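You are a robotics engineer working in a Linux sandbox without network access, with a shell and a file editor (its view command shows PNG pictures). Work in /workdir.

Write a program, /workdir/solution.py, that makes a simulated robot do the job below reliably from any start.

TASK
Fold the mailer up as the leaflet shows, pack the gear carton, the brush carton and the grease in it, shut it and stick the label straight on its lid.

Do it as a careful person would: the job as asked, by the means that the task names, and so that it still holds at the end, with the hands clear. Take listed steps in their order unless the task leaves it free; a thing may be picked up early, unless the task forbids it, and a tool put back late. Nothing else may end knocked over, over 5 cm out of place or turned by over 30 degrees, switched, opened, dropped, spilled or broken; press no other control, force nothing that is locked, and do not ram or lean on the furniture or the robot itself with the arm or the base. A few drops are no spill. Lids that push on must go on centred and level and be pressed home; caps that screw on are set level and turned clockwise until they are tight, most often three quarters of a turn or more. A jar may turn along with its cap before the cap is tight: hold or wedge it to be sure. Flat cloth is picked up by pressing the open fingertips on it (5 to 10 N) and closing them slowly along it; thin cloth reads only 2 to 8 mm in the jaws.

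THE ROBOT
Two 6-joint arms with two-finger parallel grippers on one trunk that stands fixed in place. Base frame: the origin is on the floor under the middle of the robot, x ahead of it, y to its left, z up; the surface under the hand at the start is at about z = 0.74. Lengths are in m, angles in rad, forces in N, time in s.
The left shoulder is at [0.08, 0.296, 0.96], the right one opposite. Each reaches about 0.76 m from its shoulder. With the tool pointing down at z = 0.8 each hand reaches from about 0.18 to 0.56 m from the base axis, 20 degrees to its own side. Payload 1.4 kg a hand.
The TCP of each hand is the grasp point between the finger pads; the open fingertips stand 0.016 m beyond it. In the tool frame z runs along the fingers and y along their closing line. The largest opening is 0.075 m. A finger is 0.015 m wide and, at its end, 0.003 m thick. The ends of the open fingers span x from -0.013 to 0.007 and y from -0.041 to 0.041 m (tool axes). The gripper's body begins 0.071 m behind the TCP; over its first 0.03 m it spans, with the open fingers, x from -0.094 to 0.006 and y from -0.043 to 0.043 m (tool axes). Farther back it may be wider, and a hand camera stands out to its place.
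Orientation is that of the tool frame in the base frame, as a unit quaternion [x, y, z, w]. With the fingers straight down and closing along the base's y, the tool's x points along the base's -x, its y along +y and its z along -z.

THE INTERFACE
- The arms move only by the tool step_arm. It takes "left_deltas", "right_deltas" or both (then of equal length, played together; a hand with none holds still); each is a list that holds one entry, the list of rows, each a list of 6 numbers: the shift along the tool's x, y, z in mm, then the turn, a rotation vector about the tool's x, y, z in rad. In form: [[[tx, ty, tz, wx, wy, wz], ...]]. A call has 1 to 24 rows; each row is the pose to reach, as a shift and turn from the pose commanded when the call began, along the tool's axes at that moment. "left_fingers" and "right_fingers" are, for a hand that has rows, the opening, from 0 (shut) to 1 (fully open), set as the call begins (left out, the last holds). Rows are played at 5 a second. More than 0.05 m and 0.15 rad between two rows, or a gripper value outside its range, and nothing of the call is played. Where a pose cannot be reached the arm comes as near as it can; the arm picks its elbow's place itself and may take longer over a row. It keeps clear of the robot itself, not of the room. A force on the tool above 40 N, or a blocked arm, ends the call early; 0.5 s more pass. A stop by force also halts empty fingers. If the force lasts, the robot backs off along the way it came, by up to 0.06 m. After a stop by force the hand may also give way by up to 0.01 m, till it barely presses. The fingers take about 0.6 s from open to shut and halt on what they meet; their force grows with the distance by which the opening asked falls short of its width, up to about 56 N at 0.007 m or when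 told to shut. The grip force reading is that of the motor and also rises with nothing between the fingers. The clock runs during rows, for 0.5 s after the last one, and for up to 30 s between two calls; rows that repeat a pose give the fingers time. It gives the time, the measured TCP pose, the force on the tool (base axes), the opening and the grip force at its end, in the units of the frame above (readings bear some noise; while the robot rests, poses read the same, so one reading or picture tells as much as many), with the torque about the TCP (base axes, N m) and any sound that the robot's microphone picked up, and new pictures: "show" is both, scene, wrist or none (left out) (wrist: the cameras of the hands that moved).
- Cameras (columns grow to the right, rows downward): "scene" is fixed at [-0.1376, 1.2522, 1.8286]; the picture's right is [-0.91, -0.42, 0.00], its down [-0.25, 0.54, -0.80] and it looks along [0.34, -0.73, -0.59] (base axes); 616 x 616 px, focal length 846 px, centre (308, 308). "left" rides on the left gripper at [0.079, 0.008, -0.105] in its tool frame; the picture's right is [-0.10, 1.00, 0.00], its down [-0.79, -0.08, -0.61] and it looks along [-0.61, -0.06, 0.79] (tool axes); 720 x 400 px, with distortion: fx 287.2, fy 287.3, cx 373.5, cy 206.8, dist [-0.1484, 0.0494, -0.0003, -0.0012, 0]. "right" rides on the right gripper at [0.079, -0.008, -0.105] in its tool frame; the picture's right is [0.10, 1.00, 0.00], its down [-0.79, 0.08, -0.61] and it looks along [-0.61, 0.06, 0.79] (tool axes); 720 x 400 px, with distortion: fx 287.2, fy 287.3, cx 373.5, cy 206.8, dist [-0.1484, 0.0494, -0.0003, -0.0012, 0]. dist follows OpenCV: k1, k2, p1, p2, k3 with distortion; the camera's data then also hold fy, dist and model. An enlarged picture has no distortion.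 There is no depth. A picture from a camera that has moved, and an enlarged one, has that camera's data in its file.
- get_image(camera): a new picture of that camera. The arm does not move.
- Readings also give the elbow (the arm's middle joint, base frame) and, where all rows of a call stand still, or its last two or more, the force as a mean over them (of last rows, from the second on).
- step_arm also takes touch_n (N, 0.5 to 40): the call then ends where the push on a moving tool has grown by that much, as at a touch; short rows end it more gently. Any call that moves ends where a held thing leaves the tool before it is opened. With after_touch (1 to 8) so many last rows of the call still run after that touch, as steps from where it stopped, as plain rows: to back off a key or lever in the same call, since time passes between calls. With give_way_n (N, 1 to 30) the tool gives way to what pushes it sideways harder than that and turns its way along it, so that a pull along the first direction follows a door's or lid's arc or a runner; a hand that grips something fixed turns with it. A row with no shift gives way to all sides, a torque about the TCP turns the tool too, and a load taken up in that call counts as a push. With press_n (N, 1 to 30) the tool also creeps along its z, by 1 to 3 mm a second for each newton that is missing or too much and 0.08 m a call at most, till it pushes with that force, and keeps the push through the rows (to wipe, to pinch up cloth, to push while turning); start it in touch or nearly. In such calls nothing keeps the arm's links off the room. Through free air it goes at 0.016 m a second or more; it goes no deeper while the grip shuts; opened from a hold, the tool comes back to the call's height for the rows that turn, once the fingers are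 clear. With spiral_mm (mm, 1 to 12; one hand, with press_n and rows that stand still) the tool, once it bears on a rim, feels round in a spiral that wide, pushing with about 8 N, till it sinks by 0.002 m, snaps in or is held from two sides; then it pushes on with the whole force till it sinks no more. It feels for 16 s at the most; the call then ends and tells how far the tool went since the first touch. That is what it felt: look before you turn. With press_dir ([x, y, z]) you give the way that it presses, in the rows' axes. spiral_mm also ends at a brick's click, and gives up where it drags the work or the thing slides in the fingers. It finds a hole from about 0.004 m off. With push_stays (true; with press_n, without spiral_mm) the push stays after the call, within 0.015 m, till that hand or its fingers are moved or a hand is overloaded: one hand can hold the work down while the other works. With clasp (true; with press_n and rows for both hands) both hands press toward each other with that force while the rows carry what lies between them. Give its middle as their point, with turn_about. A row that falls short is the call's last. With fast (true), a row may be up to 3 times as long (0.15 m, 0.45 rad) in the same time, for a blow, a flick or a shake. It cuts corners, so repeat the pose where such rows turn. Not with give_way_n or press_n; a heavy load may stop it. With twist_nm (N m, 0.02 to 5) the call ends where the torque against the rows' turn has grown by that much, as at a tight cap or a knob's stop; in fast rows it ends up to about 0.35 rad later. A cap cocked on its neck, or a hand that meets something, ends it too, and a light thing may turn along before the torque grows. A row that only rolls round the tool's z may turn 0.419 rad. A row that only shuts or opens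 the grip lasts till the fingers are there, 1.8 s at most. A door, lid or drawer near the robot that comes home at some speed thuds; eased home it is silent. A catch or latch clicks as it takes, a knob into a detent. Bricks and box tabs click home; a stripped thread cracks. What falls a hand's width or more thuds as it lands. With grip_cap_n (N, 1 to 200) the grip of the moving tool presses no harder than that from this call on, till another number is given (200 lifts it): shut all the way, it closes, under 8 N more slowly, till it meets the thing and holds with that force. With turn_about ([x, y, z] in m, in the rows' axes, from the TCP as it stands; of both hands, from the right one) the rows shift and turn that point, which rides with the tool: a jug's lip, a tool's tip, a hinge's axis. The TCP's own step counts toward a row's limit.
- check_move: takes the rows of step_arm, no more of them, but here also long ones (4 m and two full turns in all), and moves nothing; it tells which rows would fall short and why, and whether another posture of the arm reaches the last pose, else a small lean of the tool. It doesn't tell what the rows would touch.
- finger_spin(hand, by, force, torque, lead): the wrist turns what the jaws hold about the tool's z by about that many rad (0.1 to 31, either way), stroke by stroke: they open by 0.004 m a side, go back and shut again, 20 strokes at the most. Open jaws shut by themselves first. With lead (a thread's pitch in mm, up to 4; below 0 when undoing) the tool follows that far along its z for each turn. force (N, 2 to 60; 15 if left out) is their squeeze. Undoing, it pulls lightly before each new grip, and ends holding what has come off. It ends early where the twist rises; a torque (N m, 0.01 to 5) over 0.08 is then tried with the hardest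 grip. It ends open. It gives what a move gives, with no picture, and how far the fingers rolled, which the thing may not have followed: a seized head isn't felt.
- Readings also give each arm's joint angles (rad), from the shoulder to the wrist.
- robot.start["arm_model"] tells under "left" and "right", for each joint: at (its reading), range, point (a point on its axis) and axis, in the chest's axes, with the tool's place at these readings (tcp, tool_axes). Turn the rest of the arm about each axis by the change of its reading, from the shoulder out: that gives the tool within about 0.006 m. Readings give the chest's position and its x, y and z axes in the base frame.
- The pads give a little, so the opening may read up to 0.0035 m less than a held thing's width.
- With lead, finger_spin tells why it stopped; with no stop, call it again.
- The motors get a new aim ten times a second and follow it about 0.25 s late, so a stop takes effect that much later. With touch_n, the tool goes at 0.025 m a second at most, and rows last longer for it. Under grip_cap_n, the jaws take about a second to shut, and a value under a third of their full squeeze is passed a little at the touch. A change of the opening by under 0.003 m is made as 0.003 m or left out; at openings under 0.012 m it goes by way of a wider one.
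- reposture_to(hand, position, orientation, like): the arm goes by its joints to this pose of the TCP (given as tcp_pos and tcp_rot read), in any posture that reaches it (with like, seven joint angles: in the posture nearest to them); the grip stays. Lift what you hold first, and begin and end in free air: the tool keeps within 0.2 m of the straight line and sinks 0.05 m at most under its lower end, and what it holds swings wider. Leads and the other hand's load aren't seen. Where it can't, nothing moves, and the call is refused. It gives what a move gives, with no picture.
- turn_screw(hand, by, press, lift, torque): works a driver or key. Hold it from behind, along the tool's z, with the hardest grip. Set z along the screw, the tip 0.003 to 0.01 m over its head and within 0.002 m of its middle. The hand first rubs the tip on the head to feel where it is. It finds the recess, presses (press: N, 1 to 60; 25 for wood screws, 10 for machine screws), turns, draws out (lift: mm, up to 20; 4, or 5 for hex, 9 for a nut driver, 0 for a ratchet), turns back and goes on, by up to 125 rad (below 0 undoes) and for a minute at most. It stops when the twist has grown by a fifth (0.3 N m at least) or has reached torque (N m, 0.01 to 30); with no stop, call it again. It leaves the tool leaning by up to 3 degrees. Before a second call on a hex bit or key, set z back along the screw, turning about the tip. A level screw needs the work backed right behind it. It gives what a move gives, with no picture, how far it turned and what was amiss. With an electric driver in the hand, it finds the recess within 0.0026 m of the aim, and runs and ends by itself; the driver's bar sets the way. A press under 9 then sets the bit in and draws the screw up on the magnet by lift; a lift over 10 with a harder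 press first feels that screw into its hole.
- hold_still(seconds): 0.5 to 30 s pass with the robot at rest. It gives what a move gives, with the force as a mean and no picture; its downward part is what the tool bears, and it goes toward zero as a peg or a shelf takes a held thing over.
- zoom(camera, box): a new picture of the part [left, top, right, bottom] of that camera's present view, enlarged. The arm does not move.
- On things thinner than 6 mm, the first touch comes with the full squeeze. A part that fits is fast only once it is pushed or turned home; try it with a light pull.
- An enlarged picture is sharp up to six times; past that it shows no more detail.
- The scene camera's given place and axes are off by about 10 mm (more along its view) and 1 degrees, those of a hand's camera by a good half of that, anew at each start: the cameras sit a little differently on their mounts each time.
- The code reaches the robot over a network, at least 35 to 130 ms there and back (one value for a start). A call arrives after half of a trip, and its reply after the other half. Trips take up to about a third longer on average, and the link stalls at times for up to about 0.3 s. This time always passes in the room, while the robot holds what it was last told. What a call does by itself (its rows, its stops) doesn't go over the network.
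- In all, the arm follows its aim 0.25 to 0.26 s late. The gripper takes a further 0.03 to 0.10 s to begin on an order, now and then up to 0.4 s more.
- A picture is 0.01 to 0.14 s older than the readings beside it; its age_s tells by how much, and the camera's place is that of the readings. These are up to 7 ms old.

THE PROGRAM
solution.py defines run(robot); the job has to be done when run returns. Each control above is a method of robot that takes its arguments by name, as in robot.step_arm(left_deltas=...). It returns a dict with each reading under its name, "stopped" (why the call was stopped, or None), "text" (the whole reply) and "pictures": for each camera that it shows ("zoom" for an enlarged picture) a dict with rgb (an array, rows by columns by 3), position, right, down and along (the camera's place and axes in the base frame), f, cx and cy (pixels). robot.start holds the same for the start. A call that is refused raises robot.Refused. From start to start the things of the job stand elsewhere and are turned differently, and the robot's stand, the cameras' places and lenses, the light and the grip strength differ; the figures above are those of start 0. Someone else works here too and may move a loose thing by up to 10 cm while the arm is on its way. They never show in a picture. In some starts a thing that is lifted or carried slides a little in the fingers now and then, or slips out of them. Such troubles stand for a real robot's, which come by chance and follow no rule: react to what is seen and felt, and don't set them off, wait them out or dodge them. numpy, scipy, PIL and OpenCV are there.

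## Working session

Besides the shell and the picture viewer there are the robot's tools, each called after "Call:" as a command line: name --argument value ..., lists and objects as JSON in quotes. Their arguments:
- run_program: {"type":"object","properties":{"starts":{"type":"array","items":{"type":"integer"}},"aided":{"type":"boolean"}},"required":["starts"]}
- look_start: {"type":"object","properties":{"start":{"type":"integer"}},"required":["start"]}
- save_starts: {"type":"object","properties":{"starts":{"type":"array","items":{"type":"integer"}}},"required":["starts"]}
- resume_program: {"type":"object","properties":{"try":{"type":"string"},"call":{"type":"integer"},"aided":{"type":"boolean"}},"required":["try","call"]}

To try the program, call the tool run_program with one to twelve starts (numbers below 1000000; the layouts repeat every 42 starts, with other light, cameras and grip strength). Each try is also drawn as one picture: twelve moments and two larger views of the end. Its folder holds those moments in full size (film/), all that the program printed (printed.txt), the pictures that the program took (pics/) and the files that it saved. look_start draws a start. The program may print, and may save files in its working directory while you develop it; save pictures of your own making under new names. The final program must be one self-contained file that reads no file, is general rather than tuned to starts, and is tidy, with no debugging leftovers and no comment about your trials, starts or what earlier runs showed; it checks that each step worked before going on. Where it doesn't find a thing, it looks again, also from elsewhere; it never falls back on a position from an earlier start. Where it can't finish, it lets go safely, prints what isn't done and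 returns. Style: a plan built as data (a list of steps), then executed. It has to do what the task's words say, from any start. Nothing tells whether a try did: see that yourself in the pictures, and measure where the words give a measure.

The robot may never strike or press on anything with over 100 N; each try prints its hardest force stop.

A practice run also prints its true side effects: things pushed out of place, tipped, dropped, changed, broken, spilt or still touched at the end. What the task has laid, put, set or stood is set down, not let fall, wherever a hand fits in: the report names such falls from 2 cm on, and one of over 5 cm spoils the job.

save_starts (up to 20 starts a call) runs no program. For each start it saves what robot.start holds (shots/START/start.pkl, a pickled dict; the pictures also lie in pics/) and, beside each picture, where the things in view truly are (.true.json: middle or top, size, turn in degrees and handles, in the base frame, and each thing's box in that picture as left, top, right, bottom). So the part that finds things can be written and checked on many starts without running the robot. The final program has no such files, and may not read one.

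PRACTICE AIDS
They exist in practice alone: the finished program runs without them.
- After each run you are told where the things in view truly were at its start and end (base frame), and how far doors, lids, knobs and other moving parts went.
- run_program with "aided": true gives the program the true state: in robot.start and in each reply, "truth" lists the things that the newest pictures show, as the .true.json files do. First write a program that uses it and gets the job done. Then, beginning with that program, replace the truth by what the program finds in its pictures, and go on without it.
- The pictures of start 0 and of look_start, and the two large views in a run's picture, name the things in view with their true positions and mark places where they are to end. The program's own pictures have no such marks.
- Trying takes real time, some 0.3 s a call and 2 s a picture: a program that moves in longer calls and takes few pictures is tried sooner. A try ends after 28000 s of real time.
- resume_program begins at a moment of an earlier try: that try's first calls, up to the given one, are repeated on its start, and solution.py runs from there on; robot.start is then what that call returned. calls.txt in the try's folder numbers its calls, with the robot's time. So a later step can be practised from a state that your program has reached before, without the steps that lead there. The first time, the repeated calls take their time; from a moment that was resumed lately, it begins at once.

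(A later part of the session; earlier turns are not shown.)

```bash
cd /workdir; cat src/h_rehearse.py src/hh_grasp.py src/i_route.py
```

```text
# ---------------------------------------------------------------- rehearsing moves
# A margin is the least clearance (m) that moves keep from everything, joints' ends included; below 0 they can't be made.

AMPLE = 0.022
FLOOR_CORNERS = np.array([(x, y, 0) for x in (-80, 80) for y in (-52, 52)]) * MM


def _card_points(spacing=6.0):
    points = {}
    for name, (*_, outline) in PANELS.items():
        low, high = np.min(outline, 0), np.max(outline, 0)
        grid = np.mgrid[low[0] + 3:high[0]:spacing, low[1] + 3:high[1]:spacing].reshape(2, -1).T
        flat = np.vstack([grid[_inside(outline, grid)], outline, _edge_samples(outline, 4.0)[0]])
        points[name] = np.c_[flat, np.zeros(len(flat))] * MM
    return points


CARD_POINTS = _card_points()


def card_blocks(angles, box=np.eye(4)):
    return [Block(box @ frame, CARD_POINTS[name].min(0) - UP * CARD / 2, CARD_POINTS[name].max(0) + UP * CARD / 2)
            for name, frame in panel_frames(angles).items()]


def penalty(margin):
    return np.where(margin > 0, (1 - np.minimum(margin, AMPLE) / AMPLE) ** 2, np.inf)


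class Thing:
    """Something on the bench, with its frame in the middle of its underside."""

    def __init__(self, frame, size):
        self.frame, self.size = frame, np.array(size)

    @property
    def block(self):
        return Block(self.frame, self.size * [-0.5, -0.5, 0], self.size * [0.5, 0.5, 1])

    @property
    def outline(self):
        corners = np.array([(-1, -1), (1, -1), (1, 1), (-1, 1)]) * self.size[:2] / 2
        points = np.vstack([corners, _edge_samples(corners, 0.015)[0]])
        return apply(self.frame, np.c_[points, np.zeros(len(points))])


class Stand:
    """The robot's column, which card that juts out over the bench's edge can meet."""
    size = np.array([0.17, 0.17, 0.05])
    outline = np.array([(0.088 * np.cos(angle), 0.088 * np.sin(angle), BENCH) for angle in np.linspace(-1.6, 1.6, 17)])


class Room:
    """The arms and what stands round them."""

    def __init__(self, arms):
        self.arms = arms
        self.edge, self.leaflet, self.feeder, self.label, self.items = 0.0, None, None, None, {}
        self.box, self.angles = None, {name: 0.0 for name in CREASES}

    def place_of(self, name):
        """Where the middle of an item or the label was last seen, if it was."""
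        if name == "label" and self.label is not None:
            return self.label @ pose([0, LABEL_LENGTH / 2, 0])
        return self.items[name].frame if name in self.items else None

    @property
    def blocks(self):
        blocks = TRUNK + ([self.feeder.block] if self.feeder else [])
        if self.leaflet:
            depth, length, height = self.leaflet.size
            foot = self.leaflet.frame @ pose([-depth / 2, 0, 0], turn([0, 20 * DEG, 0]))
            blocks = blocks + [Block(foot, (0, -length / 2, 0), (depth, length / 2, height))]
        return blocks

    @property
    def fixtures(self):
        return [thing for thing in (self.feeder, self.leaflet, Stand) if thing]

    @property
    def loose_blocks(self):
        card = card_blocks(self.angles, self.box) if self.box is not None else []
        return [block for block in card if block.top > BENCH + 0.008] + [item.block for item in self.items.values()]

    def gaps(self, balls):
        """How clear of the room an arm stands; the fingers may come down to the bench."""
        above = (balls[:, :ARM_BALLS + len(PALM), 2] - balls[:, :ARM_BALLS + len(PALM), 3]).min(1) - BENCH + 0.008
        return np.minimum(least_gaps(self.blocks, balls[:, 2:]), above)

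    def postures(self, name, tips):
        """Joints for fingertip poses, with their margin to the joints' ends."""
        arm = self.arms[name]
        q = arm.linkage.joints(tips)
        return q, 0.15 * (arm.linkage.leeway(q - arm.errors[:6]) - 0.07)


class Rehearsal:
    """Moves laid out as snapshots, to be tried with the box at many places at once."""
    CELL, HALF = 0.003, 130

    def __init__(self, moves, angles=None, support=FLOOR_CORNERS):
        self.shots, self.support, self.fields, self.start, self.grace = [], [support], {}, angles, 0.0
        tips, pushes, widths, lean = {}, {}, {}, np.eye(4)
        for move in moves:
            count = max(len(path) for path in move.paths.values())
            widths, before, leant = {**widths, **move.fingers}, angles, lean
            angles, lean = angles and {**angles, **move.card}, lean if move.lean is None else move.lean
            for k in range(count):
                share = (k + 1) / count
                for name, path in move.paths.items():
                    tips[name], pushes[name] = path[min(k, len(path) - 1)]
                if self.differs(tips, 0.008 if k == count - 1 else 0.025):
                    shape = angles and {name: before[name] + share * (angles[name] - before[name]) for name in angles}
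                    self.shots.append((dict(tips), dict(pushes), widths, shape, blend(leant, lean, share)))
            self.support += [tip[:3, 3] for path in move.paths.values() for tip, push in path if tip[2, 3] < 0.01 and push[2] < -4]
        self.support, self.end = np.vstack(self.support), angles

    def differs(self, tips, least):
        last = self.shots[-1][0] if self.shots else {}
        return any(name not in last or np.abs(tip - last[name]).max(0) @ [0.04, 0.04, 0.04, 1] > least for name, tip in tips.items())

    def margins(self, room, boxes):
        """The margins with the box frame at each of these poses, loose things aside."""
        margin = ((boxes[:, 0, :3] @ self.support.T).min(1) + boxes[:, 0, 3] - room.edge + 0.012) if self.end else np.ones(len(boxes))
        shots = [self.shots[k] for k in sorted(range(len(self.shots)), key=lambda k: k % 4)]
        tests = [partial(self.reach_margins, room, shot[0]) for shot in shots]
        tests += [partial(self.footprint_margins, thing) for thing in room.fixtures if self.end]
        for test in tests + [partial(self.bulk_margins, room, *shot) for shot in shots]:
            alive = np.flatnonzero(margin > 0)
            if len(alive):
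                margin[alive] = np.minimum(margin[alive], test(boxes[alive]))
        return margin

    @staticmethod
    def reach_margins(room, tips, boxes):
        return np.min([room.postures(name, boxes @ tip)[1] for name, tip in tips.items()], 0)

    @staticmethod
    def bulk_margins(room, tips, pushes, widths, shape, lean, boxes):
        """The robot keeps its arms apart as they are commanded, and a hand that pushes is commanded beyond its place."""
        blocks = [block for block in card_blocks(shape, lean) if block.top > 0.03] if shape else []
        gaps, arms = [], []
        for name, tip in tips.items():
            linkage = room.arms[name].linkage
            balls = linkage.balls(linkage.joints(boxes @ tip), hand_balls(widths.get(name, 0.0)))
            wrist = balls[:, 4:ARM_BALLS].copy()
            wrist[..., :3] = (wrist[..., :3] - boxes[:, None, :3, 3]) @ boxes[:, :3, :3]
            gaps += [room.gaps(balls), least_gaps(blocks, wrist)]
            beyond = 0.006 * pushes[name] / max(1.0, np.linalg.norm(pushes[name]) / 4)
            balls[:, ARM_BALLS:, :3] += (boxes[:, :3, :3] @ beyond)[:, None]
            arms.append(balls[:, 3:])
        if len(arms) == 2:
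            gaps += [ball_gaps(a[:, :ARM_BALLS - 3], b) for a, b in (arms, arms[::-1])]
        return np.min(gaps, 0)

    def footprint_margins(self, thing, boxes):
        """Margins between a thing on the bench and all that the card and the hands sweep at its height."""
        height = min(thing.size[2], 0.08) + 0.008
        key = round(height, 2)
        if key not in self.fields:
            free = np.ones((2 * self.HALF,) * 2, np.uint8)
            for tips, _, widths, shape, lean in self.shots:
                for name, frame in (panel_frames(shape) if shape else {}).items():
                    points = apply(lean @ frame, CARD_POINTS[name])
                    free[self.cells(*points[points[:, 2] < height, :2].T)] = 0
                for name, tip in tips.items():
                    balls = placed(hand_balls(widths.get(name, 0.0)), tip[None, :3, 3], tip[None, :3, :3])[0]
                    balls = balls[balls[:, 2] - balls[:, 3] < height]
                    for row, column, radius in zip(*self.cells(*balls[:, :2].T), balls[:, 3] / self.CELL + 1.5):
                        cv2.circle(free, (int(column), int(row)), int(radius), 0, -1)
            free = cv2.morphologyEx(free, cv2.MORPH_OPEN, np.ones((3, 3), np.uint8))
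            self.fields[key] = (cv2.distanceTransform(free, cv2.DIST_L2, 5) - 1.5) * self.CELL
        places = (thing.outline @ [1, 1j, 0] - (boxes[:, :2, 3] @ [1, 1j])[:, None]) * (boxes[:, 0, :2] @ [1, 1j])[:, None]
        return self.fields[key][self.cells(places.real, places.imag)].min(1) + self.grace

    def excuse(self, room):
        """Let the mailer come as near to the fixtures as it already lies."""
        self.grace = np.clip(0.004 - min(self.footprint_margins(thing, room.box[None])[0] for thing in room.fixtures), 0, 0.012)

    def cells(self, x, y):
        return tuple(np.clip(v / self.CELL + self.HALF + 0.5, 0, 2 * self.HALF - 1).astype(int) for v in (y, x))


# ---------------------------------------------------------------- gripping the items and the label

PACKER, LABELLER, PACK_PITCH = "left", "right", 20
Grasp = namedtuple("Grasp", "hand tip width skew")
Pinch = namedtuple("Pinch", "cast slope skew")


def item_grasps(hand, size, packing):
    """Grasps in an item's frame. To go into the box, a carton is gripped by its ends.
    The jaws may come at its sides askew: it turns square to them as they shut."""
    facings = range(0, 360, 30) if size[0] == size[1] else (90, 270) if packing else (0, 90, 180, 270)
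    leans = [(PACK_PITCH, 0)] if packing else [(-20, 0), (5, 0), (20, 0), (35, 0), (45, 0), (45, 10), (45, -10)]
    return [Grasp(hand, pose(UP * (5 + pitch / 15 + abs(roll) / 5) * MM, hand_axes(facing - 90, pitch, -roll)),
                  size[int(facing % 180 != 90)], flat_pose(0, 0, skew * DEG))
            for facing in facings for pitch, roll in leans
            for skew in ((0,) if size[0] == size[1] or facing % 180 else (0, -25, 25))]


def grasp_margins(room, name, grasp, places, boxes, angles):
    """The margins of a grasp for each of these places of the item and each of these poses of the mailer."""
    margins = np.ones((len(places), len(boxes)))
    others = [item.block for other, item in room.items.items() if other != name]
    card = [block for block in card_blocks(angles) if block.top > 0.008]
    for rise in (0, 70):
        q, leeway = room.postures(grasp.hand, raised(places @ grasp.tip, rise))
        margins = np.minimum(margins, leeway[:, None])
        alive = margins.max(1) > 0
        if alive.any():
            balls = room.arms[grasp.hand].linkage.balls(q[alive], hand_balls(opening_for(grasp.width)))
            local = np.repeat(balls[:, None, 4:], len(boxes), 1)
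            local[..., :3] = (local[..., :3] - boxes[:, None, :3, 3]) @ boxes[:, :3, :3]
            to_card = least_gaps(card, local.reshape(-1, *local.shape[2:])).reshape(-1, len(boxes))
            to_room = np.minimum(room.gaps(balls), 2 * least_gaps(others, balls))
            margins[alive] = np.minimum(np.minimum(margins[alive], to_card), to_room[:, None])
    return margins


def packing_margins(room, name, places, boxes, angles):
    return np.max([grasp_margins(room, name, grasp, places, boxes, angles)
                   for grasp in item_grasps(PACKER, room.items[name].size, True)], 0)


def picking_margin(room, name, grasp):
    return grasp_margins(room, name, grasp, (room.items[name].frame @ grasp.skew)[None], room.box[None], room.angles)[0, 0]


def side_place(room, name, box, angles, sweeps):
    """A grasp, and a place to take an item to that is clear of the sweeps (rehearsals with poses of the mailer)
    and from which it can be packed with the mailer at this pose and these angles."""
    item = room.items[name]
    grid = np.mgrid[room.edge + 0.06:0.66:0.025, -0.05:0.6:0.025, 0:np.pi:np.pi / 8].reshape(3, -1).T
    places = pose(-UP * CARD / 2) @ flat_poses(grid[grid[:, 0] > 0.23])
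    margins = packing_margins(room, name, places, box[None], angles)[:, 0]
    for other, thing in room.items.items():
        if other != name:
            margins = np.minimum(margins, np.linalg.norm(places[:, :2, 3] - thing.frame[:2, 3], axis=1) - 0.085)
    places, margins = places[margins > 0], margins[margins > 0]
    for rehearsal, boxes in sweeps:
        for local in np.linalg.inv(places) @ boxes[:, None]:
            margins = np.minimum(margins, rehearsal.footprint_margins(Thing(np.eye(4), item.size), local))
    places, margins, best = places[margins > 0], margins[margins > 0], (np.inf, None, None)
    distances = np.linalg.norm(places[:, :2, 3] - item.frame[:2, 3], axis=1)
    for grasp in [grasp for hand in HANDS for grasp in item_grasps(hand, item.size, False)]:
        picking = picking_margin(room, name, grasp)
        if picking > 0 and len(places):
            putting = grasp_margins(room, name, grasp, places, room.box[None], room.angles)[:, 0]
            oddness = abs(heading(grasp.skew)) + 3 * abs(grasp.tip[2, 1]) + max(0.0, grasp.tip[2, 0])
            costs = penalty(picking) + penalty(np.minimum(margins, putting)) + 0.3 * distances + oddness
            best = min(best, (costs.min(), grasp, places[costs.argmin()]), key=lambda way: way[0])
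    if best[1] is None:
        raise Failed(f"the {name} can't be gripped where it lies")
    return best[1:]


def label_pinch_for(room):
    """The flattest and straightest pinch with which the hand gets at the label."""
    bare = copy(room)
    bare.feeder = None

    def cost(pinch):
        margin = Rehearsal(pinch.cast.moves(take_label_moves(pinch.slope, pinch.skew))).margins(bare, room.label[None])[0]
        return 4 * penalty(margin) + ((pinch.slope - 40) / 20) ** 2 + (pinch.skew / 40) ** 2 + 0.05 * (pinch.cast.side < 0)

    return min((Pinch(Cast(LABELLER, side), slope, skew) for side in (1, -1) for slope in (40, 50, 60, 70)
                for skew in range(-30, 31, 15)), key=cost)


# ---------------------------------------------------------------- where on the bench each phase is done
# The hands reach each fold only with the mailer at certain places, so it is carried about between the phases.

Grip = namedtuple("Grip", "cast hold")
Leg = namedtuple("Leg", "grip boxes rehearsal")
Stop = namedtuple("Stop", "legs grip box rehearsal")
SET_ASIDE_COST = 3.0


def after(angles, moves):
    """The crease angles that these moves leave."""
    for move in moves:
        angles = {**angles, **move.card}
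    return angles


def rehearse(grip, steps, angles, support=FLOOR_CORNERS):
    """A rehearsal of taking a hold, doing these steps and letting go."""
    seen = grip.cast.angles(angles)
    moves = grip.hold.take(seen) if grip.hold else []
    for step in steps:
        moves += step.moves(after(seen, moves), grip.hold)
    moves += grip.hold.leave(after(seen, moves)) if grip.hold else []
    return Rehearsal(grip.cast.moves(moves), angles, support)


class Router:
    """Finds the cheapest way through the phases on a grid of places round the box's present one."""
    STRIDE = np.array([0.02, 0.02, 7.5 * DEG])

    def __init__(self, room, phases):
        self.room, self.phases, angles = room, phases, room.angles
        here = np.r_[room.box[:2, 3], heading(room.box)]
        low = np.minimum(np.ceil(([0.24, -0.2] - here[:2]) / 0.02), 0).astype(int)
        high = np.maximum(np.floor(([0.58, 0.26] - here[:2]) / 0.02), 0).astype(int)
        cells = np.moveaxis(np.mgrid[low[0]:high[0] + 1, low[1]:high[1] + 1, :48], 0, -1)
        self.boxes, self.start = flat_poses(here + cells * self.STRIDE), (-low[0], -low[1], 0)
        self.layers, self.rehearsals, packed = [], [], set()
        for phase in phases:
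            items = {name: item for name, item in room.items.items() if name not in packed}
            ways = {grip: rehearse(grip, phase.steps_left(grip, angles), angles) for grip in phase.grips}
            carries = {grip: rehearse(grip, [], angles, FLOOR_CORNERS / 2) for grip in phase.carriers}
            for rehearsal in carries.values() if phase is phases[0] else ():
                rehearsal.excuse(room)
            self.rehearsals.append((ways, carries))
            self.layers.append([{grip: self.margins(rehearsal, items, phase.packs, angles) for grip, rehearsal in ways.items()},
                                {grip: self.margins(rehearsal, items, (), angles) for grip, rehearsal in carries.items()}])
            angles, packed = next(iter(ways.values())).end, packed | set(phase.packs)

    def margins(self, rehearsal, items, packs, angles):
        """Maps of the margin to the room, and to each loose item."""
        boxes = self.boxes.reshape(-1, 4, 4)
        maps = {None: rehearsal.margins(self.room, boxes)}
        alive = maps[None] > 0
        for name, item in items.items():
            maps[name] = np.ones(len(boxes))
            if alive.any():
                maps[name][alive] = rehearsal.footprint_margins(item, boxes[alive])
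                if name in packs:
                    picking = packing_margins(self.room, name, item.frame[None], boxes[alive], angles)[0]
                    maps[name][alive] = np.minimum(maps[name][alive], picking)
        return {name: values.reshape(self.boxes.shape[:3]) for name, values in maps.items()}

    @staticmethod
    def spread(value, toll):
        """From each cell, the least cost of carrying the box on to any cell and paying the value there."""
        cost = np.where(np.isfinite(toll), value + toll, np.inf)
        while True:
            less = np.minimum(cost, minimum_filter(cost, 3, mode=("nearest", "nearest", "wrap")) + toll)
            if (less == cost).all():
                return cost
            cost = less

    def descend(self, cost, final, cell):
        cells = [cell]
        while cost[cells[-1]] < final[cells[-1]]:
            near = cells[-1] + np.mgrid[-1:2, -1:2, -1:2].reshape(3, -1).T
            near[:, 2] %= cost.shape[2]
            near = near[((near >= 0) & (near < cost.shape)).all(1)]
            cells.append(tuple(near[cost[tuple(near.T)].argmin()]))
        return cells

    def solve(self, aside):
        """Cost and stops of the best way, with these items out of it."""
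        def cost_of(maps):
            return penalty(np.min([values for name, values in maps.items() if name not in aside], 0))

        value, trail = np.zeros(self.boxes.shape[:3]), []
        for phase, (ways, carries) in reversed(list(zip(self.phases, self.layers))):
            doing = {grip: 4 * cost_of(maps) for grip, maps in ways.items()}
            values, rounds = [value + np.min(list(doing.values()), 0)], []
            tolls = {grip: 0.02 + 0.3 * cost_of(maps) for grip, maps in carries.items()}
            for _ in range(phase.regrips if tolls else 0):
                costs = {grip: self.spread(values[-1], toll) for grip, toll in tolls.items()}
                totals = {grip: cost + 3 * tolls[grip] + (0.2 if grip in ways else grip.hold.effort) for grip, cost in costs.items()}
                rounds.append((costs, totals))
                values.append(np.min([values[-1], *totals.values()], 0))
            trail.append((doing, values, rounds, tolls))
            value = values[-1]
        cell, stops = self.start, []
        if not np.isfinite(value[cell]):
            return np.inf, None
        for (doing, values, rounds, tolls), (ways, carries) in zip(reversed(trail), self.rehearsals):
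            legs = []
            for before, (costs, totals) in reversed(list(zip(values, rounds))):
                grip = min(totals, key=lambda grip: totals[grip][cell])
                if totals[grip][cell] < before[cell]:
                    cells = self.descend(costs[grip], before + tolls[grip], cell)
                    legs.append(Leg(grip, np.array([self.boxes[cell] for cell in cells]), carries[grip]))
                    cell = cells[-1]
            grip = min(doing, key=lambda grip: doing[grip][cell])
            stops.append(Stop(legs, grip, self.boxes[cell], ways[grip]))
        return value[self.start], stops

    def best(self):
        """The stops, None if there is no way, and the items that have to be set aside for them."""
        names = tuple(self.room.items)
        least, stops = self.solve(names)
        best = (least + SET_ASIDE_COST * len(names), stops, names)
        for count in range(len(names)):
            for aside in combinations(names, count):
                if least + SET_ASIDE_COST * count < best[0] - 0.5:
                    cost, stops = self.solve(aside)
                    best = min(best, (cost + SET_ASIDE_COST * count, stops, aside), key=lambda way: way[0])
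        return best[1:]
```

```bash
cd /workdir; cat src/f_hand.py src/j_pilot.py
```

```text
# ---------------------------------------------------------------- moves at the box
# One hand works and the other holds. Moves are written for the box's right side, in mm in the box frame with
# z above the bench; a Cast gives them to the real hands and mirrors them for the left side.

WORKER, HOLDER = "worker", "holder"
CORNER = (6, 0)
ON_CARD = (0.0005, 0.007)
MIRROR = np.diag([-1.0, 1, 1, 1])


class Move:
    """Paths of the hands, with the pace and the options to play them by. Card and lean tell how the mailer is
    folded and tilted at their end; span is the opening that a good grip then reads. An exact move is corrected
    till it arrives, a firm one must meet resistance, and one with clicks is left out once so many were heard.
    Taps are the offsets at which the fingertips then feel for the floor's slots."""

    def __init__(self, paths, pace=0.03, fingers=None, card=None, lean=None, dwell=0.0,
                 exact=False, firm=False, span=None, clicks=None, taps=(), **options):
        self.paths = {name: waypoints(path) for name, path in paths.items()}
        self.pace, self.fingers, self.card, self.lean, self.dwell = pace, fingers or {}, card or {}, lean, dwell
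        self.exact, self.firm, self.span, self.clicks, self.taps, self.options = exact, firm, span, clicks, taps, options


class Cast(namedtuple("Cast", "worker side")):
    """The hand that works, and whether the moves are played as written (1) or mirrored (-1)."""

    def hand(self, role):
        return self.worker if role == WORKER else other_hand(self.worker)

    def angles(self, angles):
        swap = {"left": "right", "right": "left"} if self.side < 0 else {}
        return {" ".join(swap.get(word, word) for word in name.split()): angle for name, angle in angles.items()}

    def tip(self, tip):
        return tip if self.side > 0 else MIRROR @ tip @ np.diag([1.0, -1, 1, 1])

    def moves(self, moves):
        cast = [copy(move) for move in moves]
        for move in cast:
            move.paths = {self.hand(role): [(self.tip(tip), push * [self.side, 1, 1]) for tip, push in path]
                          for role, path in move.paths.items()}
            move.fingers = {self.hand(role): width for role, width in move.fingers.items()}
            move.card = self.angles(move.card)
        return cast


CASTS = [Cast(hand, side) for hand in HANDS for side in (1, -1)]


def _shut_fingers():
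    """Points on the shut fingers in the fingertip frame."""
    sections = np.array([(0, -5, 6, 2.5), (30, -36, 8, 6), (48, -52, 8, 14), (66, -95, 8, 24), (87, -95, 8, 24)])
    points = []
    for up in np.r_[0:30:1.5, 30:88:4]:
        x0, x1, thick = (np.interp(up, sections[:, 0], sections[:, k]) for k in (1, 2, 3))
        points += [(x, y, -up) for x in np.linspace(x0, x1, 4) for y in (0, thick, -thick)]
    return np.array(points) * MM


SHUT_FINGERS = _shut_fingers()


def hand_axes(facing, pitch=0.0, roll=0.0):
    """Tool axes in the box frame. Facing 0 looks to the back, 90 to the left; pitch leans the fingertips
    the way the hand faces, roll to the left of that."""
    upright = turn(UP * (90 + facing) * DEG) @ np.diag([-1.0, 1.0, -1.0])
    return upright @ turn([-roll * DEG, 0, 0]) @ turn([0, -pitch * DEG, 0])


def hand_at(x, y, z, axes, point=(0, 0)):
    """Fingertip pose in the box frame that puts this point of the fingertips at the place."""
    return pose(np.array([x, y, z]) * MM - UP * CARD / 2, hand_axes(*axes)) @ pose([-point[0] * MM, -point[1] * MM, 0])


def behind(frame, panel, spot, edge, axes):
    """Fingertip pose at which the shut fingers touch a panel's outer face. The tips aim at a spot of the flat
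    pattern, or nearer to the edge beyond it where the edge would else meet the fingers high up."""
    for x, y in np.linspace(spot, edge, 30):
        tip = pose(apply(frame, [x * MM, y * MM, 0]), hand_axes(*axes))
        points = apply(inverse(frame) @ tip, SHUT_FINGERS)
        depth = np.where(_inside(PANELS[panel][3], points[:, :2] / MM), points[:, 2], -1.0)
        if SHUT_FINGERS[depth.argmax(), 2] > -23 * MM:
            break
    tip[:3, 3] -= frame[:3, 2] * (depth.max() + CARD / 2)
    return tip


def shifted(tip, x, y, z):
    return pose(np.array([x, y, z]) * MM) @ tip


def raised(tip, rise):
    return shifted(tip, 0, 0, rise)


def press(newtons):
    return np.array([0.0, 0.0, -newtons])


def slack(path):
    return [tip for tip, _ in path]


def spring_back(peak):
    """The angle that a crease keeps after being folded to this one."""
    return 0.6 * (peak - 8)


def tilted(y, angle):
    """The box tilted about a line on the bench that runs across it."""
    return hinge(np.array([0, y * MM, -CARD / 2]), [1, 0, 0], angle * DEG)


def arc(angles, crease, contact, first, last, force=0.0, grip=0.0):
    """Path that folds a crease from one angle to another by pushing on a panel.
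    While the panel is low, a push toward the crease keeps its edge from sliding down the finger."""
    panel, spot, edge, stances = contact
    path = []
    for angle in np.linspace(first, last, int(np.ceil(abs(last - first) / 8)) + 1):
        frame = panel_frames({**angles, crease: angle})[panel]
        axes = [np.interp(angle, list(stances), values) for values in zip(*stances.values())]
        inward = np.cross(frame[:3, :3] @ np.r_[PANELS[crease][2], 0], frame[:3, 2])
        push = force * frame[:3, 2] + grip * max(np.cos(angle * DEG), 0) * inward
        path.append((behind(frame, panel, spot, edge, axes), push))
    return path


# ---------------------------------------------------------------- ways to hold the mailer

class Hold:
    """Take and leave give a hold's moves; effort is its cost to the router when it's taken just to carry."""
    roles, effort, tip = (HOLDER,), 1.0, None

    def carry(self, shifts):
        """Take the mailer through these shifts of its frame, just off the bench."""
        path = [raised(shift @ self.tip, 6) for shift in [np.eye(4)] + shifts]
        return Move({HOLDER: path + [shifts[-1] @ self.tip]}, 0.012, carrying=True)


class Bridge(Hold):
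    """A pinch on the floor's card between two slots, with the fingertips' corners in the slots."""
    effort, span = 1.5, (0.031, 0.037)

    def __init__(self, x):
        self.tip = hand_at(x + 0.8, 0, 0.5, (-90, 32, 0), CORNER)

    def take(self, angles):
        down = raised(self.tip, 1.5)
        return [Move({HOLDER: [raised(down, 70), raised(down, 8)]}, fingers={HOLDER: 0.048}, grip_cap_n=200),
                Move({HOLDER: raised(down, 3)}, 0.004, taps=(-5, 0.7, 2.2, -0.8, 3.7, -2.3, 5.2, 1.4)),
                Move({HOLDER: (down, press(5))}, fingers={HOLDER: 0.0}, span=self.span, grip_cap_n=30, rest=8),
                Move({HOLDER: self.tip})]

    def leave(self, angles):
        return [Move({HOLDER: self.tip}, fingers={HOLDER: 0.05}, grip_cap_n=200, rest=2),
                Move({HOLDER: [raised(self.tip, 10), raised(self.tip, 70)]}, 0.02)]


class Pin(Hold):
    """Both fingertips press the card on the bench; the press builds up in stages."""

    def __init__(self, tip, width):
        self.tip, self.width = tip, width

    def take(self, angles):
        return [Move({HOLDER: [raised(self.tip, 80), raised(self.tip, 8)]}, fingers={HOLDER: self.width}, grip_cap_n=200),
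                Move({HOLDER: self.tip}, 0.006, rest=0)] \
            + [Move({HOLDER: (self.tip, press(force))}, 0.006, firm=True) for force in (5, 10, 15)]

    def leave(self, angles):
        return [Move({HOLDER: [self.tip, raised(self.tip, 8)]}, 0.006), Move({HOLDER: raised(self.tip, 80)})]


class WallPinch(Hold):
    """A pinch on the front wall, which stands the box firmly on the bench."""
    effort = 0.8
    tip = hand_at(-52, -HALF_DEPTH, 37, (-90, 30, 0))

    def take(self, angles):
        over = shifted(self.tip, 0, -50 * np.cos(angles["front"] * DEG), 0)
        return [Move({HOLDER: [raised(over, 80), raised(over, 30)]}, fingers={HOLDER: 0.032}, grip_cap_n=200),
                Move({HOLDER: over}, 0.01),
                Move({HOLDER: [blend(over, self.tip, 0.5), self.tip]}, 0.002, {HOLDER: 0.0}, {"front": 90}, span=ON_CARD, rest=4),
                Move({HOLDER: (self.tip, press(8))}, 0.005)]

    def leave(self, angles):
        return [Move({HOLDER: self.tip}), Move({HOLDER: self.tip}, fingers={HOLDER: 0.028}, rest=2),
                Move({HOLDER: [raised(self.tip, 30), raised(self.tip, 80)]}, 0.02)]


class TuckPinch(Hold):
    """A pinch on the tuck flap of the upright lid."""
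    tip = hand_at(-35, HALF_DEPTH, 190, (-90, 35, 0))

    def bent(self, bend):
        return self.riding({"back": 90, "lid": -bend / 8, "tuck": bend})

    def riding(self, angles):
        return panel_frames(angles)["tuck"] @ inverse(panel_frames({"back": 90})["tuck"]) @ self.tip

    def take(self, angles):
        over = pose(self.riding(angles)[:3, 3], self.tip[:3, :3])
        return [Move({HOLDER: [shifted(over, -50, 0, 35), shifted(over, -25, 0, 15)]}, fingers={HOLDER: 0.05}, grip_cap_n=200),
                Move({HOLDER: over}, 0.012),
                Move({HOLDER: [blend(over, self.tip, 0.5), self.tip]}, 0.004, {HOLDER: 0.0}, {"lid": 0, "tuck": 0},
                     span=ON_CARD, rest=4),
                Move({HOLDER: (self.tip, press(4))}, 0.005)]

    def leave(self, angles):
        tip = self.bent(angles["tuck"] if angles["tuck"] > 15 else 0)
        return [Move({HOLDER: tip}, 0.012), Move({HOLDER: tip}, fingers={HOLDER: 0.03}, rest=2),
                Move({HOLDER: [tip @ pose([0, 0, -0.06]), shifted(tip, -90, -40, 30)]}, 0.02)]


class Backstop(Hold):
    """A finger behind the back wall, so that the box can be pushed from the front."""
    tip = hand_at(0, HALF_DEPTH + 7, 30, (-90, 30, 0), (0, -21))

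    def take(self, angles):
        way = [shifted(self.tip, -150, 15, 90), shifted(self.tip, -40, 15, 30), shifted(self.tip, 0, 8, 0)]
        return [Move({HOLDER: way}, 0.02, {HOLDER: 0.042}, grip_cap_n=200), Move({HOLDER: self.tip}, 0.004)]

    def leave(self, angles):
        return [Move({HOLDER: [shifted(self.tip, 0, 12, 10), shifted(self.tip, -150, 15, 90)]}, 0.02)]

    def bracing(self, path):
        """The worker's path, with the holder pushing back from behind the box."""
        path = waypoints(path)
        return {WORKER: path, HOLDER: [(self.tip, np.array([0, -push[1], 0])) for _, push in path]}


class Clasp(Hold):
    """Both hands' shut fingers on the ends of the closed box, to slide it."""
    roles = (WORKER, HOLDER)
    tip = hand_at(97.5, 0, 22, (0, 20, 22))

    def paths(self, stages):
        """Both hands' paths through stages of (the box's shift, mm out, mm up, squeeze)."""
        return {role: [(shift @ cast.tip(shifted(self.tip, out, 0, up)), shift[:3, 0] * -cast.side * squeeze)
                       for shift, out, up, squeeze in stages]
                for role, cast in ((WORKER, Cast("right", 1)), (HOLDER, Cast("left", -1)))}

    def take(self, angles):
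        return [Move(self.paths([(np.eye(4), 25, 60, 0), (np.eye(4), 12, 0, 0)]), 0.02, {WORKER: 0.0, HOLDER: 0.0}),
                Move(self.paths([(np.eye(4), 0, 0, 0), (np.eye(4), 0, 0, 4)]), 0.005)]

    def carry(self, shifts):
        return Move(self.paths([(shift, 0, 0, 4) for shift in shifts]), 0.008)

    def leave(self, angles):
        return [Move(self.paths([(np.eye(4), 0, 0, 0), (np.eye(4), 15, 0, 0), (np.eye(4), 25, 60, 0)]), 0.012)]


BRIDGES = [Bridge(86), Bridge(-86)]
FLOOR_PIN = Pin(hand_at(-30, 29, 3, (-90, 35, 0), CORNER), 0.044)
FLAP_PIN = Pin(hand_at(-190, 0, 3, (0, 15, 0), CORNER), 0.036)
WALL_PINCH, TUCK_PINCH, BACKSTOP, CLASP = WallPinch(), TuckPinch(), Backstop(), Clasp()


# ---------------------------------------------------------------- through free air

ROOMY = 0.035
JOINT_WEIGHTS = np.array([1.0, 1.0, 0.8, 0.6, 0.6, 0.5])
NO_LOAD = np.zeros((0, 4))
ITEM_LOAD = np.array([(x, y, -5, 14) for x in (-12, 12) for y in (-16, 16)]) * MM
LABEL_LOAD = np.array([(x, 0, z, 14) for x in (-16, 16) for z in (10, 35, 58)]) * MM


def in_wrist_view(cameras, points):
    """For each pose of a hand's camera, which points it sees past its own fingers."""
    local = (points - cameras[:, None, :3, 3]) @ cameras[:, :3, :3]
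    x, y = np.moveaxis(local[..., :2] / np.maximum(local[..., 2:], 1e-3), -1, 0)
    return (np.abs(x) < 1.25) & (y > -0.68) & (y < 0.55) & (np.abs(x) > 0.6 * y + 0.03)


class Pilot:
    """Takes the hands from place to place, clear of the room and of each other."""

    def __init__(self, rig, room, scene_eye):
        self.rig, self.room, self.scene_eye = rig, room, scene_eye
        self.loads, self.ceiling = {name: NO_LOAD for name in HANDS}, BENCH
        self.random = np.random.default_rng(0)

    def bulk(self, name, q=None, width=0.0):
        arm = self.rig.arms[name]
        q, width = (arm.posture[None], arm.width) if q is None else (q, width)
        return arm.linkage.balls(q, np.vstack([hand_balls(width), self.loads[name]]), whole=True)

    def gaps(self, name, q, width=0.0):
        """The least gap to anything in each of these postures."""
        balls = self.bulk(name, q, width)
        lower, upper = balls[:, :-len(UPPER_ARM)], balls[:, -len(UPPER_ARM):]
        over_shoulder = np.linalg.norm(lower[:, ARM_BALLS - 1, :2] - self.rig.arms[name].linkage.foot, axis=1) - 0.08
        return np.min([least_gaps(self.room.blocks + self.room.loose_blocks, lower[:, 2:]),
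                       (lower[..., 2] - lower[..., 3]).min(1) - self.ceiling, over_shoulder,
                       ball_gaps(lower[:, 3:], self.bulk(other_hand(name))) - 0.012, ball_gaps(lower[:, ARM_BALLS:], upper)], 0)

    @staticmethod
    def along(corners, count):
        """Postures at even steps along each of these broken lines."""
        shares = np.linspace(0, corners.shape[1] - 1, count)
        k = np.minimum(shares.astype(int), corners.shape[1] - 2)
        return corners[:, k] + (shares - k)[:, None] * (corners[:, k + 1] - corners[:, k])

    def way(self, name, first, last, width):
        """Corners of a clear and short way between two postures."""
        arm = self.rig.arms[name]
        ends = self.gaps(name, np.array([first, last]), width)
        low = np.min([arm.linkage.low + arm.errors[:6] + [0.15, 0.15, 0.15, 0.15, 0.35, 0.15], first, last], 0)
        high = np.max([arm.linkage.high + arm.errors[:6] - [0.15, 0.15, 0.15, 0.15, 0.35, 0.15], first, last], 0)

        def rate(ways):
            q = self.along(ways, 37)
            gaps = self.gaps(name, q.reshape(-1, 6), width).reshape(len(ways), -1)
            steps = np.linalg.norm(np.diff(q, axis=1) * JOINT_WEIGHTS, axis=2)
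            gone = np.c_[np.zeros(len(ways)), steps.cumsum(1)]
            wanted = np.minimum(ROOMY, np.minimum(ends[0] + 0.12 * gone, ends[1] + 0.12 * (gone[:, -1:] - gone)))
            short = np.maximum(wanted - gaps, 0)[:, 1:] / 0.008
            safe = (gaps > np.minimum(0.003, ends.min() - 0.003)).all(1)
            return gone[:, -1] + (short ** 2 * steps).sum(1) + 5 * ~safe, short.max(1), safe

        ways = np.linspace(first, last, 4)[None]
        for attempt in range(16):
            costs, short, safe = rate(ways)
            k = costs.argmin()
            if safe[k] and (short[k] < (0.6 if attempt < 2 else 1.2) or attempt > 4):
                return ways[k]
            ways = np.repeat(ways[k][None], 48, 0)
            spread = self.random.choice([0.05, 0.12, 0.25, 0.5], (47, 1, 1)) / JOINT_WEIGHTS
            ways[1:, 1:3] += spread * (self.random.normal(size=(47, 1, 6)) + self.random.normal(size=(47, 2, 6))) / 2
            if attempt == 0:
                for row, rise in enumerate((40, 80, 130, 180), 1):
                    ways[row, 1:3] = arm.linkage.joints(raised(arm.linkage.tips(np.array([first, last])), rise))
            ways = np.where(np.isnan(ways), ways[0], ways).clip(low, high)
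        raise Failed(f"the {name} hand finds no free way")

    def path(self, name, goal, width):
        """Fingertip poses, a row apart, that lead to the goal."""
        arm = self.rig.arms[name]
        last = arm.linkage.joints(goal[None])[0]
        if not np.isfinite(last).all():
            raise Failed(f"the {name} hand can't reach {np.round(goal[:3, 3], 3)}")
        first = arm.linkage.joints(arm.aim[None])[0]
        first = first if np.abs(first - arm.posture).max() < 0.3 else arm.posture
        if np.abs(last - first).max() < 0.12:
            return [goal]
        q = self.along(self.way(name, first, last, width)[None], 151)[0]
        tips = arm.linkage.tips(q)
        steps = np.array([twist(inverse(a) @ b) for a, b in zip(tips, tips[1:])])
        rows = np.max([np.linalg.norm(steps[:, :3], axis=1) / 0.034, np.linalg.norm(steps[:, 3:], axis=1) / 0.098,
                       np.abs(np.diff(q, axis=0)).max(1) / 0.14], 0).cumsum()
        marks = np.linspace(0, rows[-1], int(np.ceil(rows[-1])) + 1)[1:-1]
        return [tips[k] for k in np.searchsorted(rows, marks) + 1] + [goal]

    def fly(self, name, goal, width=None, rest=1):
        """A stop leaves the commanded pose in doubt; it shows once the hand rests in free air."""
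        arm = self.rig.arms[name]
        carrying = len(self.loads[name]) > 0
        fingers = {} if carrying or width is None else {name: width}
        self.rig.move({name: self.path(name, goal, max(arm.width, width or 0.0))}, 0.04, fingers, max(rest, 2 * arm.unsure), carrying)
        if arm.unsure and np.abs(arm.q - arm.q_aim).max() > 0.012:
            arm.resync()
            self.rig.move({name: goal}, 0.02, rest=2, carrying=carrying)
        arm.unsure = False

    def hiding(self, name, q, points):
        """The share of these points that the arm hides from the scene camera in each posture."""
        return balls_hide(self.bulk(name, q), np.tile(self.scene_eye, (len(q), 1)), points).mean(1)

    def effort(self, name, q):
        return np.linalg.norm((q - self.rig.arms[name].posture) * JOINT_WEIGHTS, axis=1)

    def distance_to_box(self, name):
        return np.linalg.norm((self.rig.arms[name].tip - self.room.box)[:3, 3])

    def usable(self, name, tips, gap, most):
        """Some of these poses that the hand can take with this gap to everything, and their postures."""
        q, margin = self.room.postures(name, tips)
        keep = np.flatnonzero(margin > 0.012)[:4 * most]
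        keep = keep[self.gaps(name, q[keep]) > gap][:most] if len(keep) else keep
        return tips[keep], q[keep]

    def outlooks(self, name, target, nearest, farthest, most=150):
        """Poses from which the hand's camera looks at a place from all round."""
        count = 3000
        azimuth, roll = self.random.uniform(-np.pi, np.pi, (2, count))
        slant = np.arccos(self.random.uniform(0.55, 1, count))
        axes = turns(2, azimuth) @ turns(1, np.pi - slant) @ turns(2, roll)
        cameras = np.tile(np.eye(4), (count, 1, 1))
        cameras[:, :3, 3] = target - axes[:, :, 2] * self.random.uniform(nearest, farthest, (count, 1))
        cameras[:, :3, :3] = axes @ turns(0, -self.random.uniform(0.2, 0.4, count))
        arm = self.rig.arms[name]
        return self.usable(name, np.concatenate([arm.aim[None], cameras @ inverse(arm.camera)]), 0.028, most)

    def vantage(self, name, points, nearest, farthest, tried=()):
        """The pose from which the hand's camera sees these points best, while the scene camera sees them too.
        It keeps away from the places that the camera has tried."""
        tips, q = self.outlooks(name, points.mean(0), nearest, farthest)
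        if not len(tips):
            raise Failed(f"the {name} hand finds no place to look from")
        cameras = tips @ self.rig.arms[name].camera
        eyes = cameras[:, :3, 3]
        seen = in_wrist_view(cameras, points) & ~balls_hide(self.bulk(other_hand(name)), eyes, points)
        if self.room.box is not None:
            stack = self.room.box @ panel_stack(self.room.angles)
            seen &= np.array([card_hits(stack, eye, points)[1] > -3 * MM for eye in eyes])
        worth = seen.mean(1) - 0.35 * self.hiding(name, q, points) - 0.07 * self.effort(name, q) \
            - 0.6 * np.linalg.norm(eyes - points.mean(0), axis=1) \
            - sum(5 * (0.14 - np.linalg.norm(eyes - eye, axis=1)).clip(0) for eye in tried)
        best = np.argsort(-worth)[:16]
        direct = self.along(np.stack([np.tile(self.rig.arms[name].posture, (len(best), 1)), q[best]], 1), 10)
        gaps = self.gaps(name, direct.reshape(-1, 6)).reshape(len(best), -1)
        return tips[best[(worth[best] - 8 * (np.minimum(gaps[:, 0], 0.02) - gaps.min(1)).clip(0, 0.04)).argmax()]]

    def berth(self, name):
        """A pose out at the arm's own side that leaves the scene camera its view of the bench."""
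        side = self.rig.arms[name].side
        tips = np.array([pose([0.06 + reach * np.cos(swing * DEG), side * (0.3 + reach * np.sin(swing * DEG)), height],
                              tool_axes(side * swing, lean, side * swing))
                         for swing in (55, 70, 85) for reach in (0.22, 0.3, 0.38) for height in (0.9, 0.96) for lean in (0, 25)])
        tips, q = self.usable(name, tips, 0.03, len(tips))
        bench = np.array([(x, y, BENCH + 0.04) for x in np.linspace(0.26, 0.6, 8) for y in np.linspace(-0.35, 0.4, 16)])
        return tips[(self.hiding(name, q, bench) + 0.02 * np.abs(q[:, 0] - LEVEL[0])).argmin()]
```

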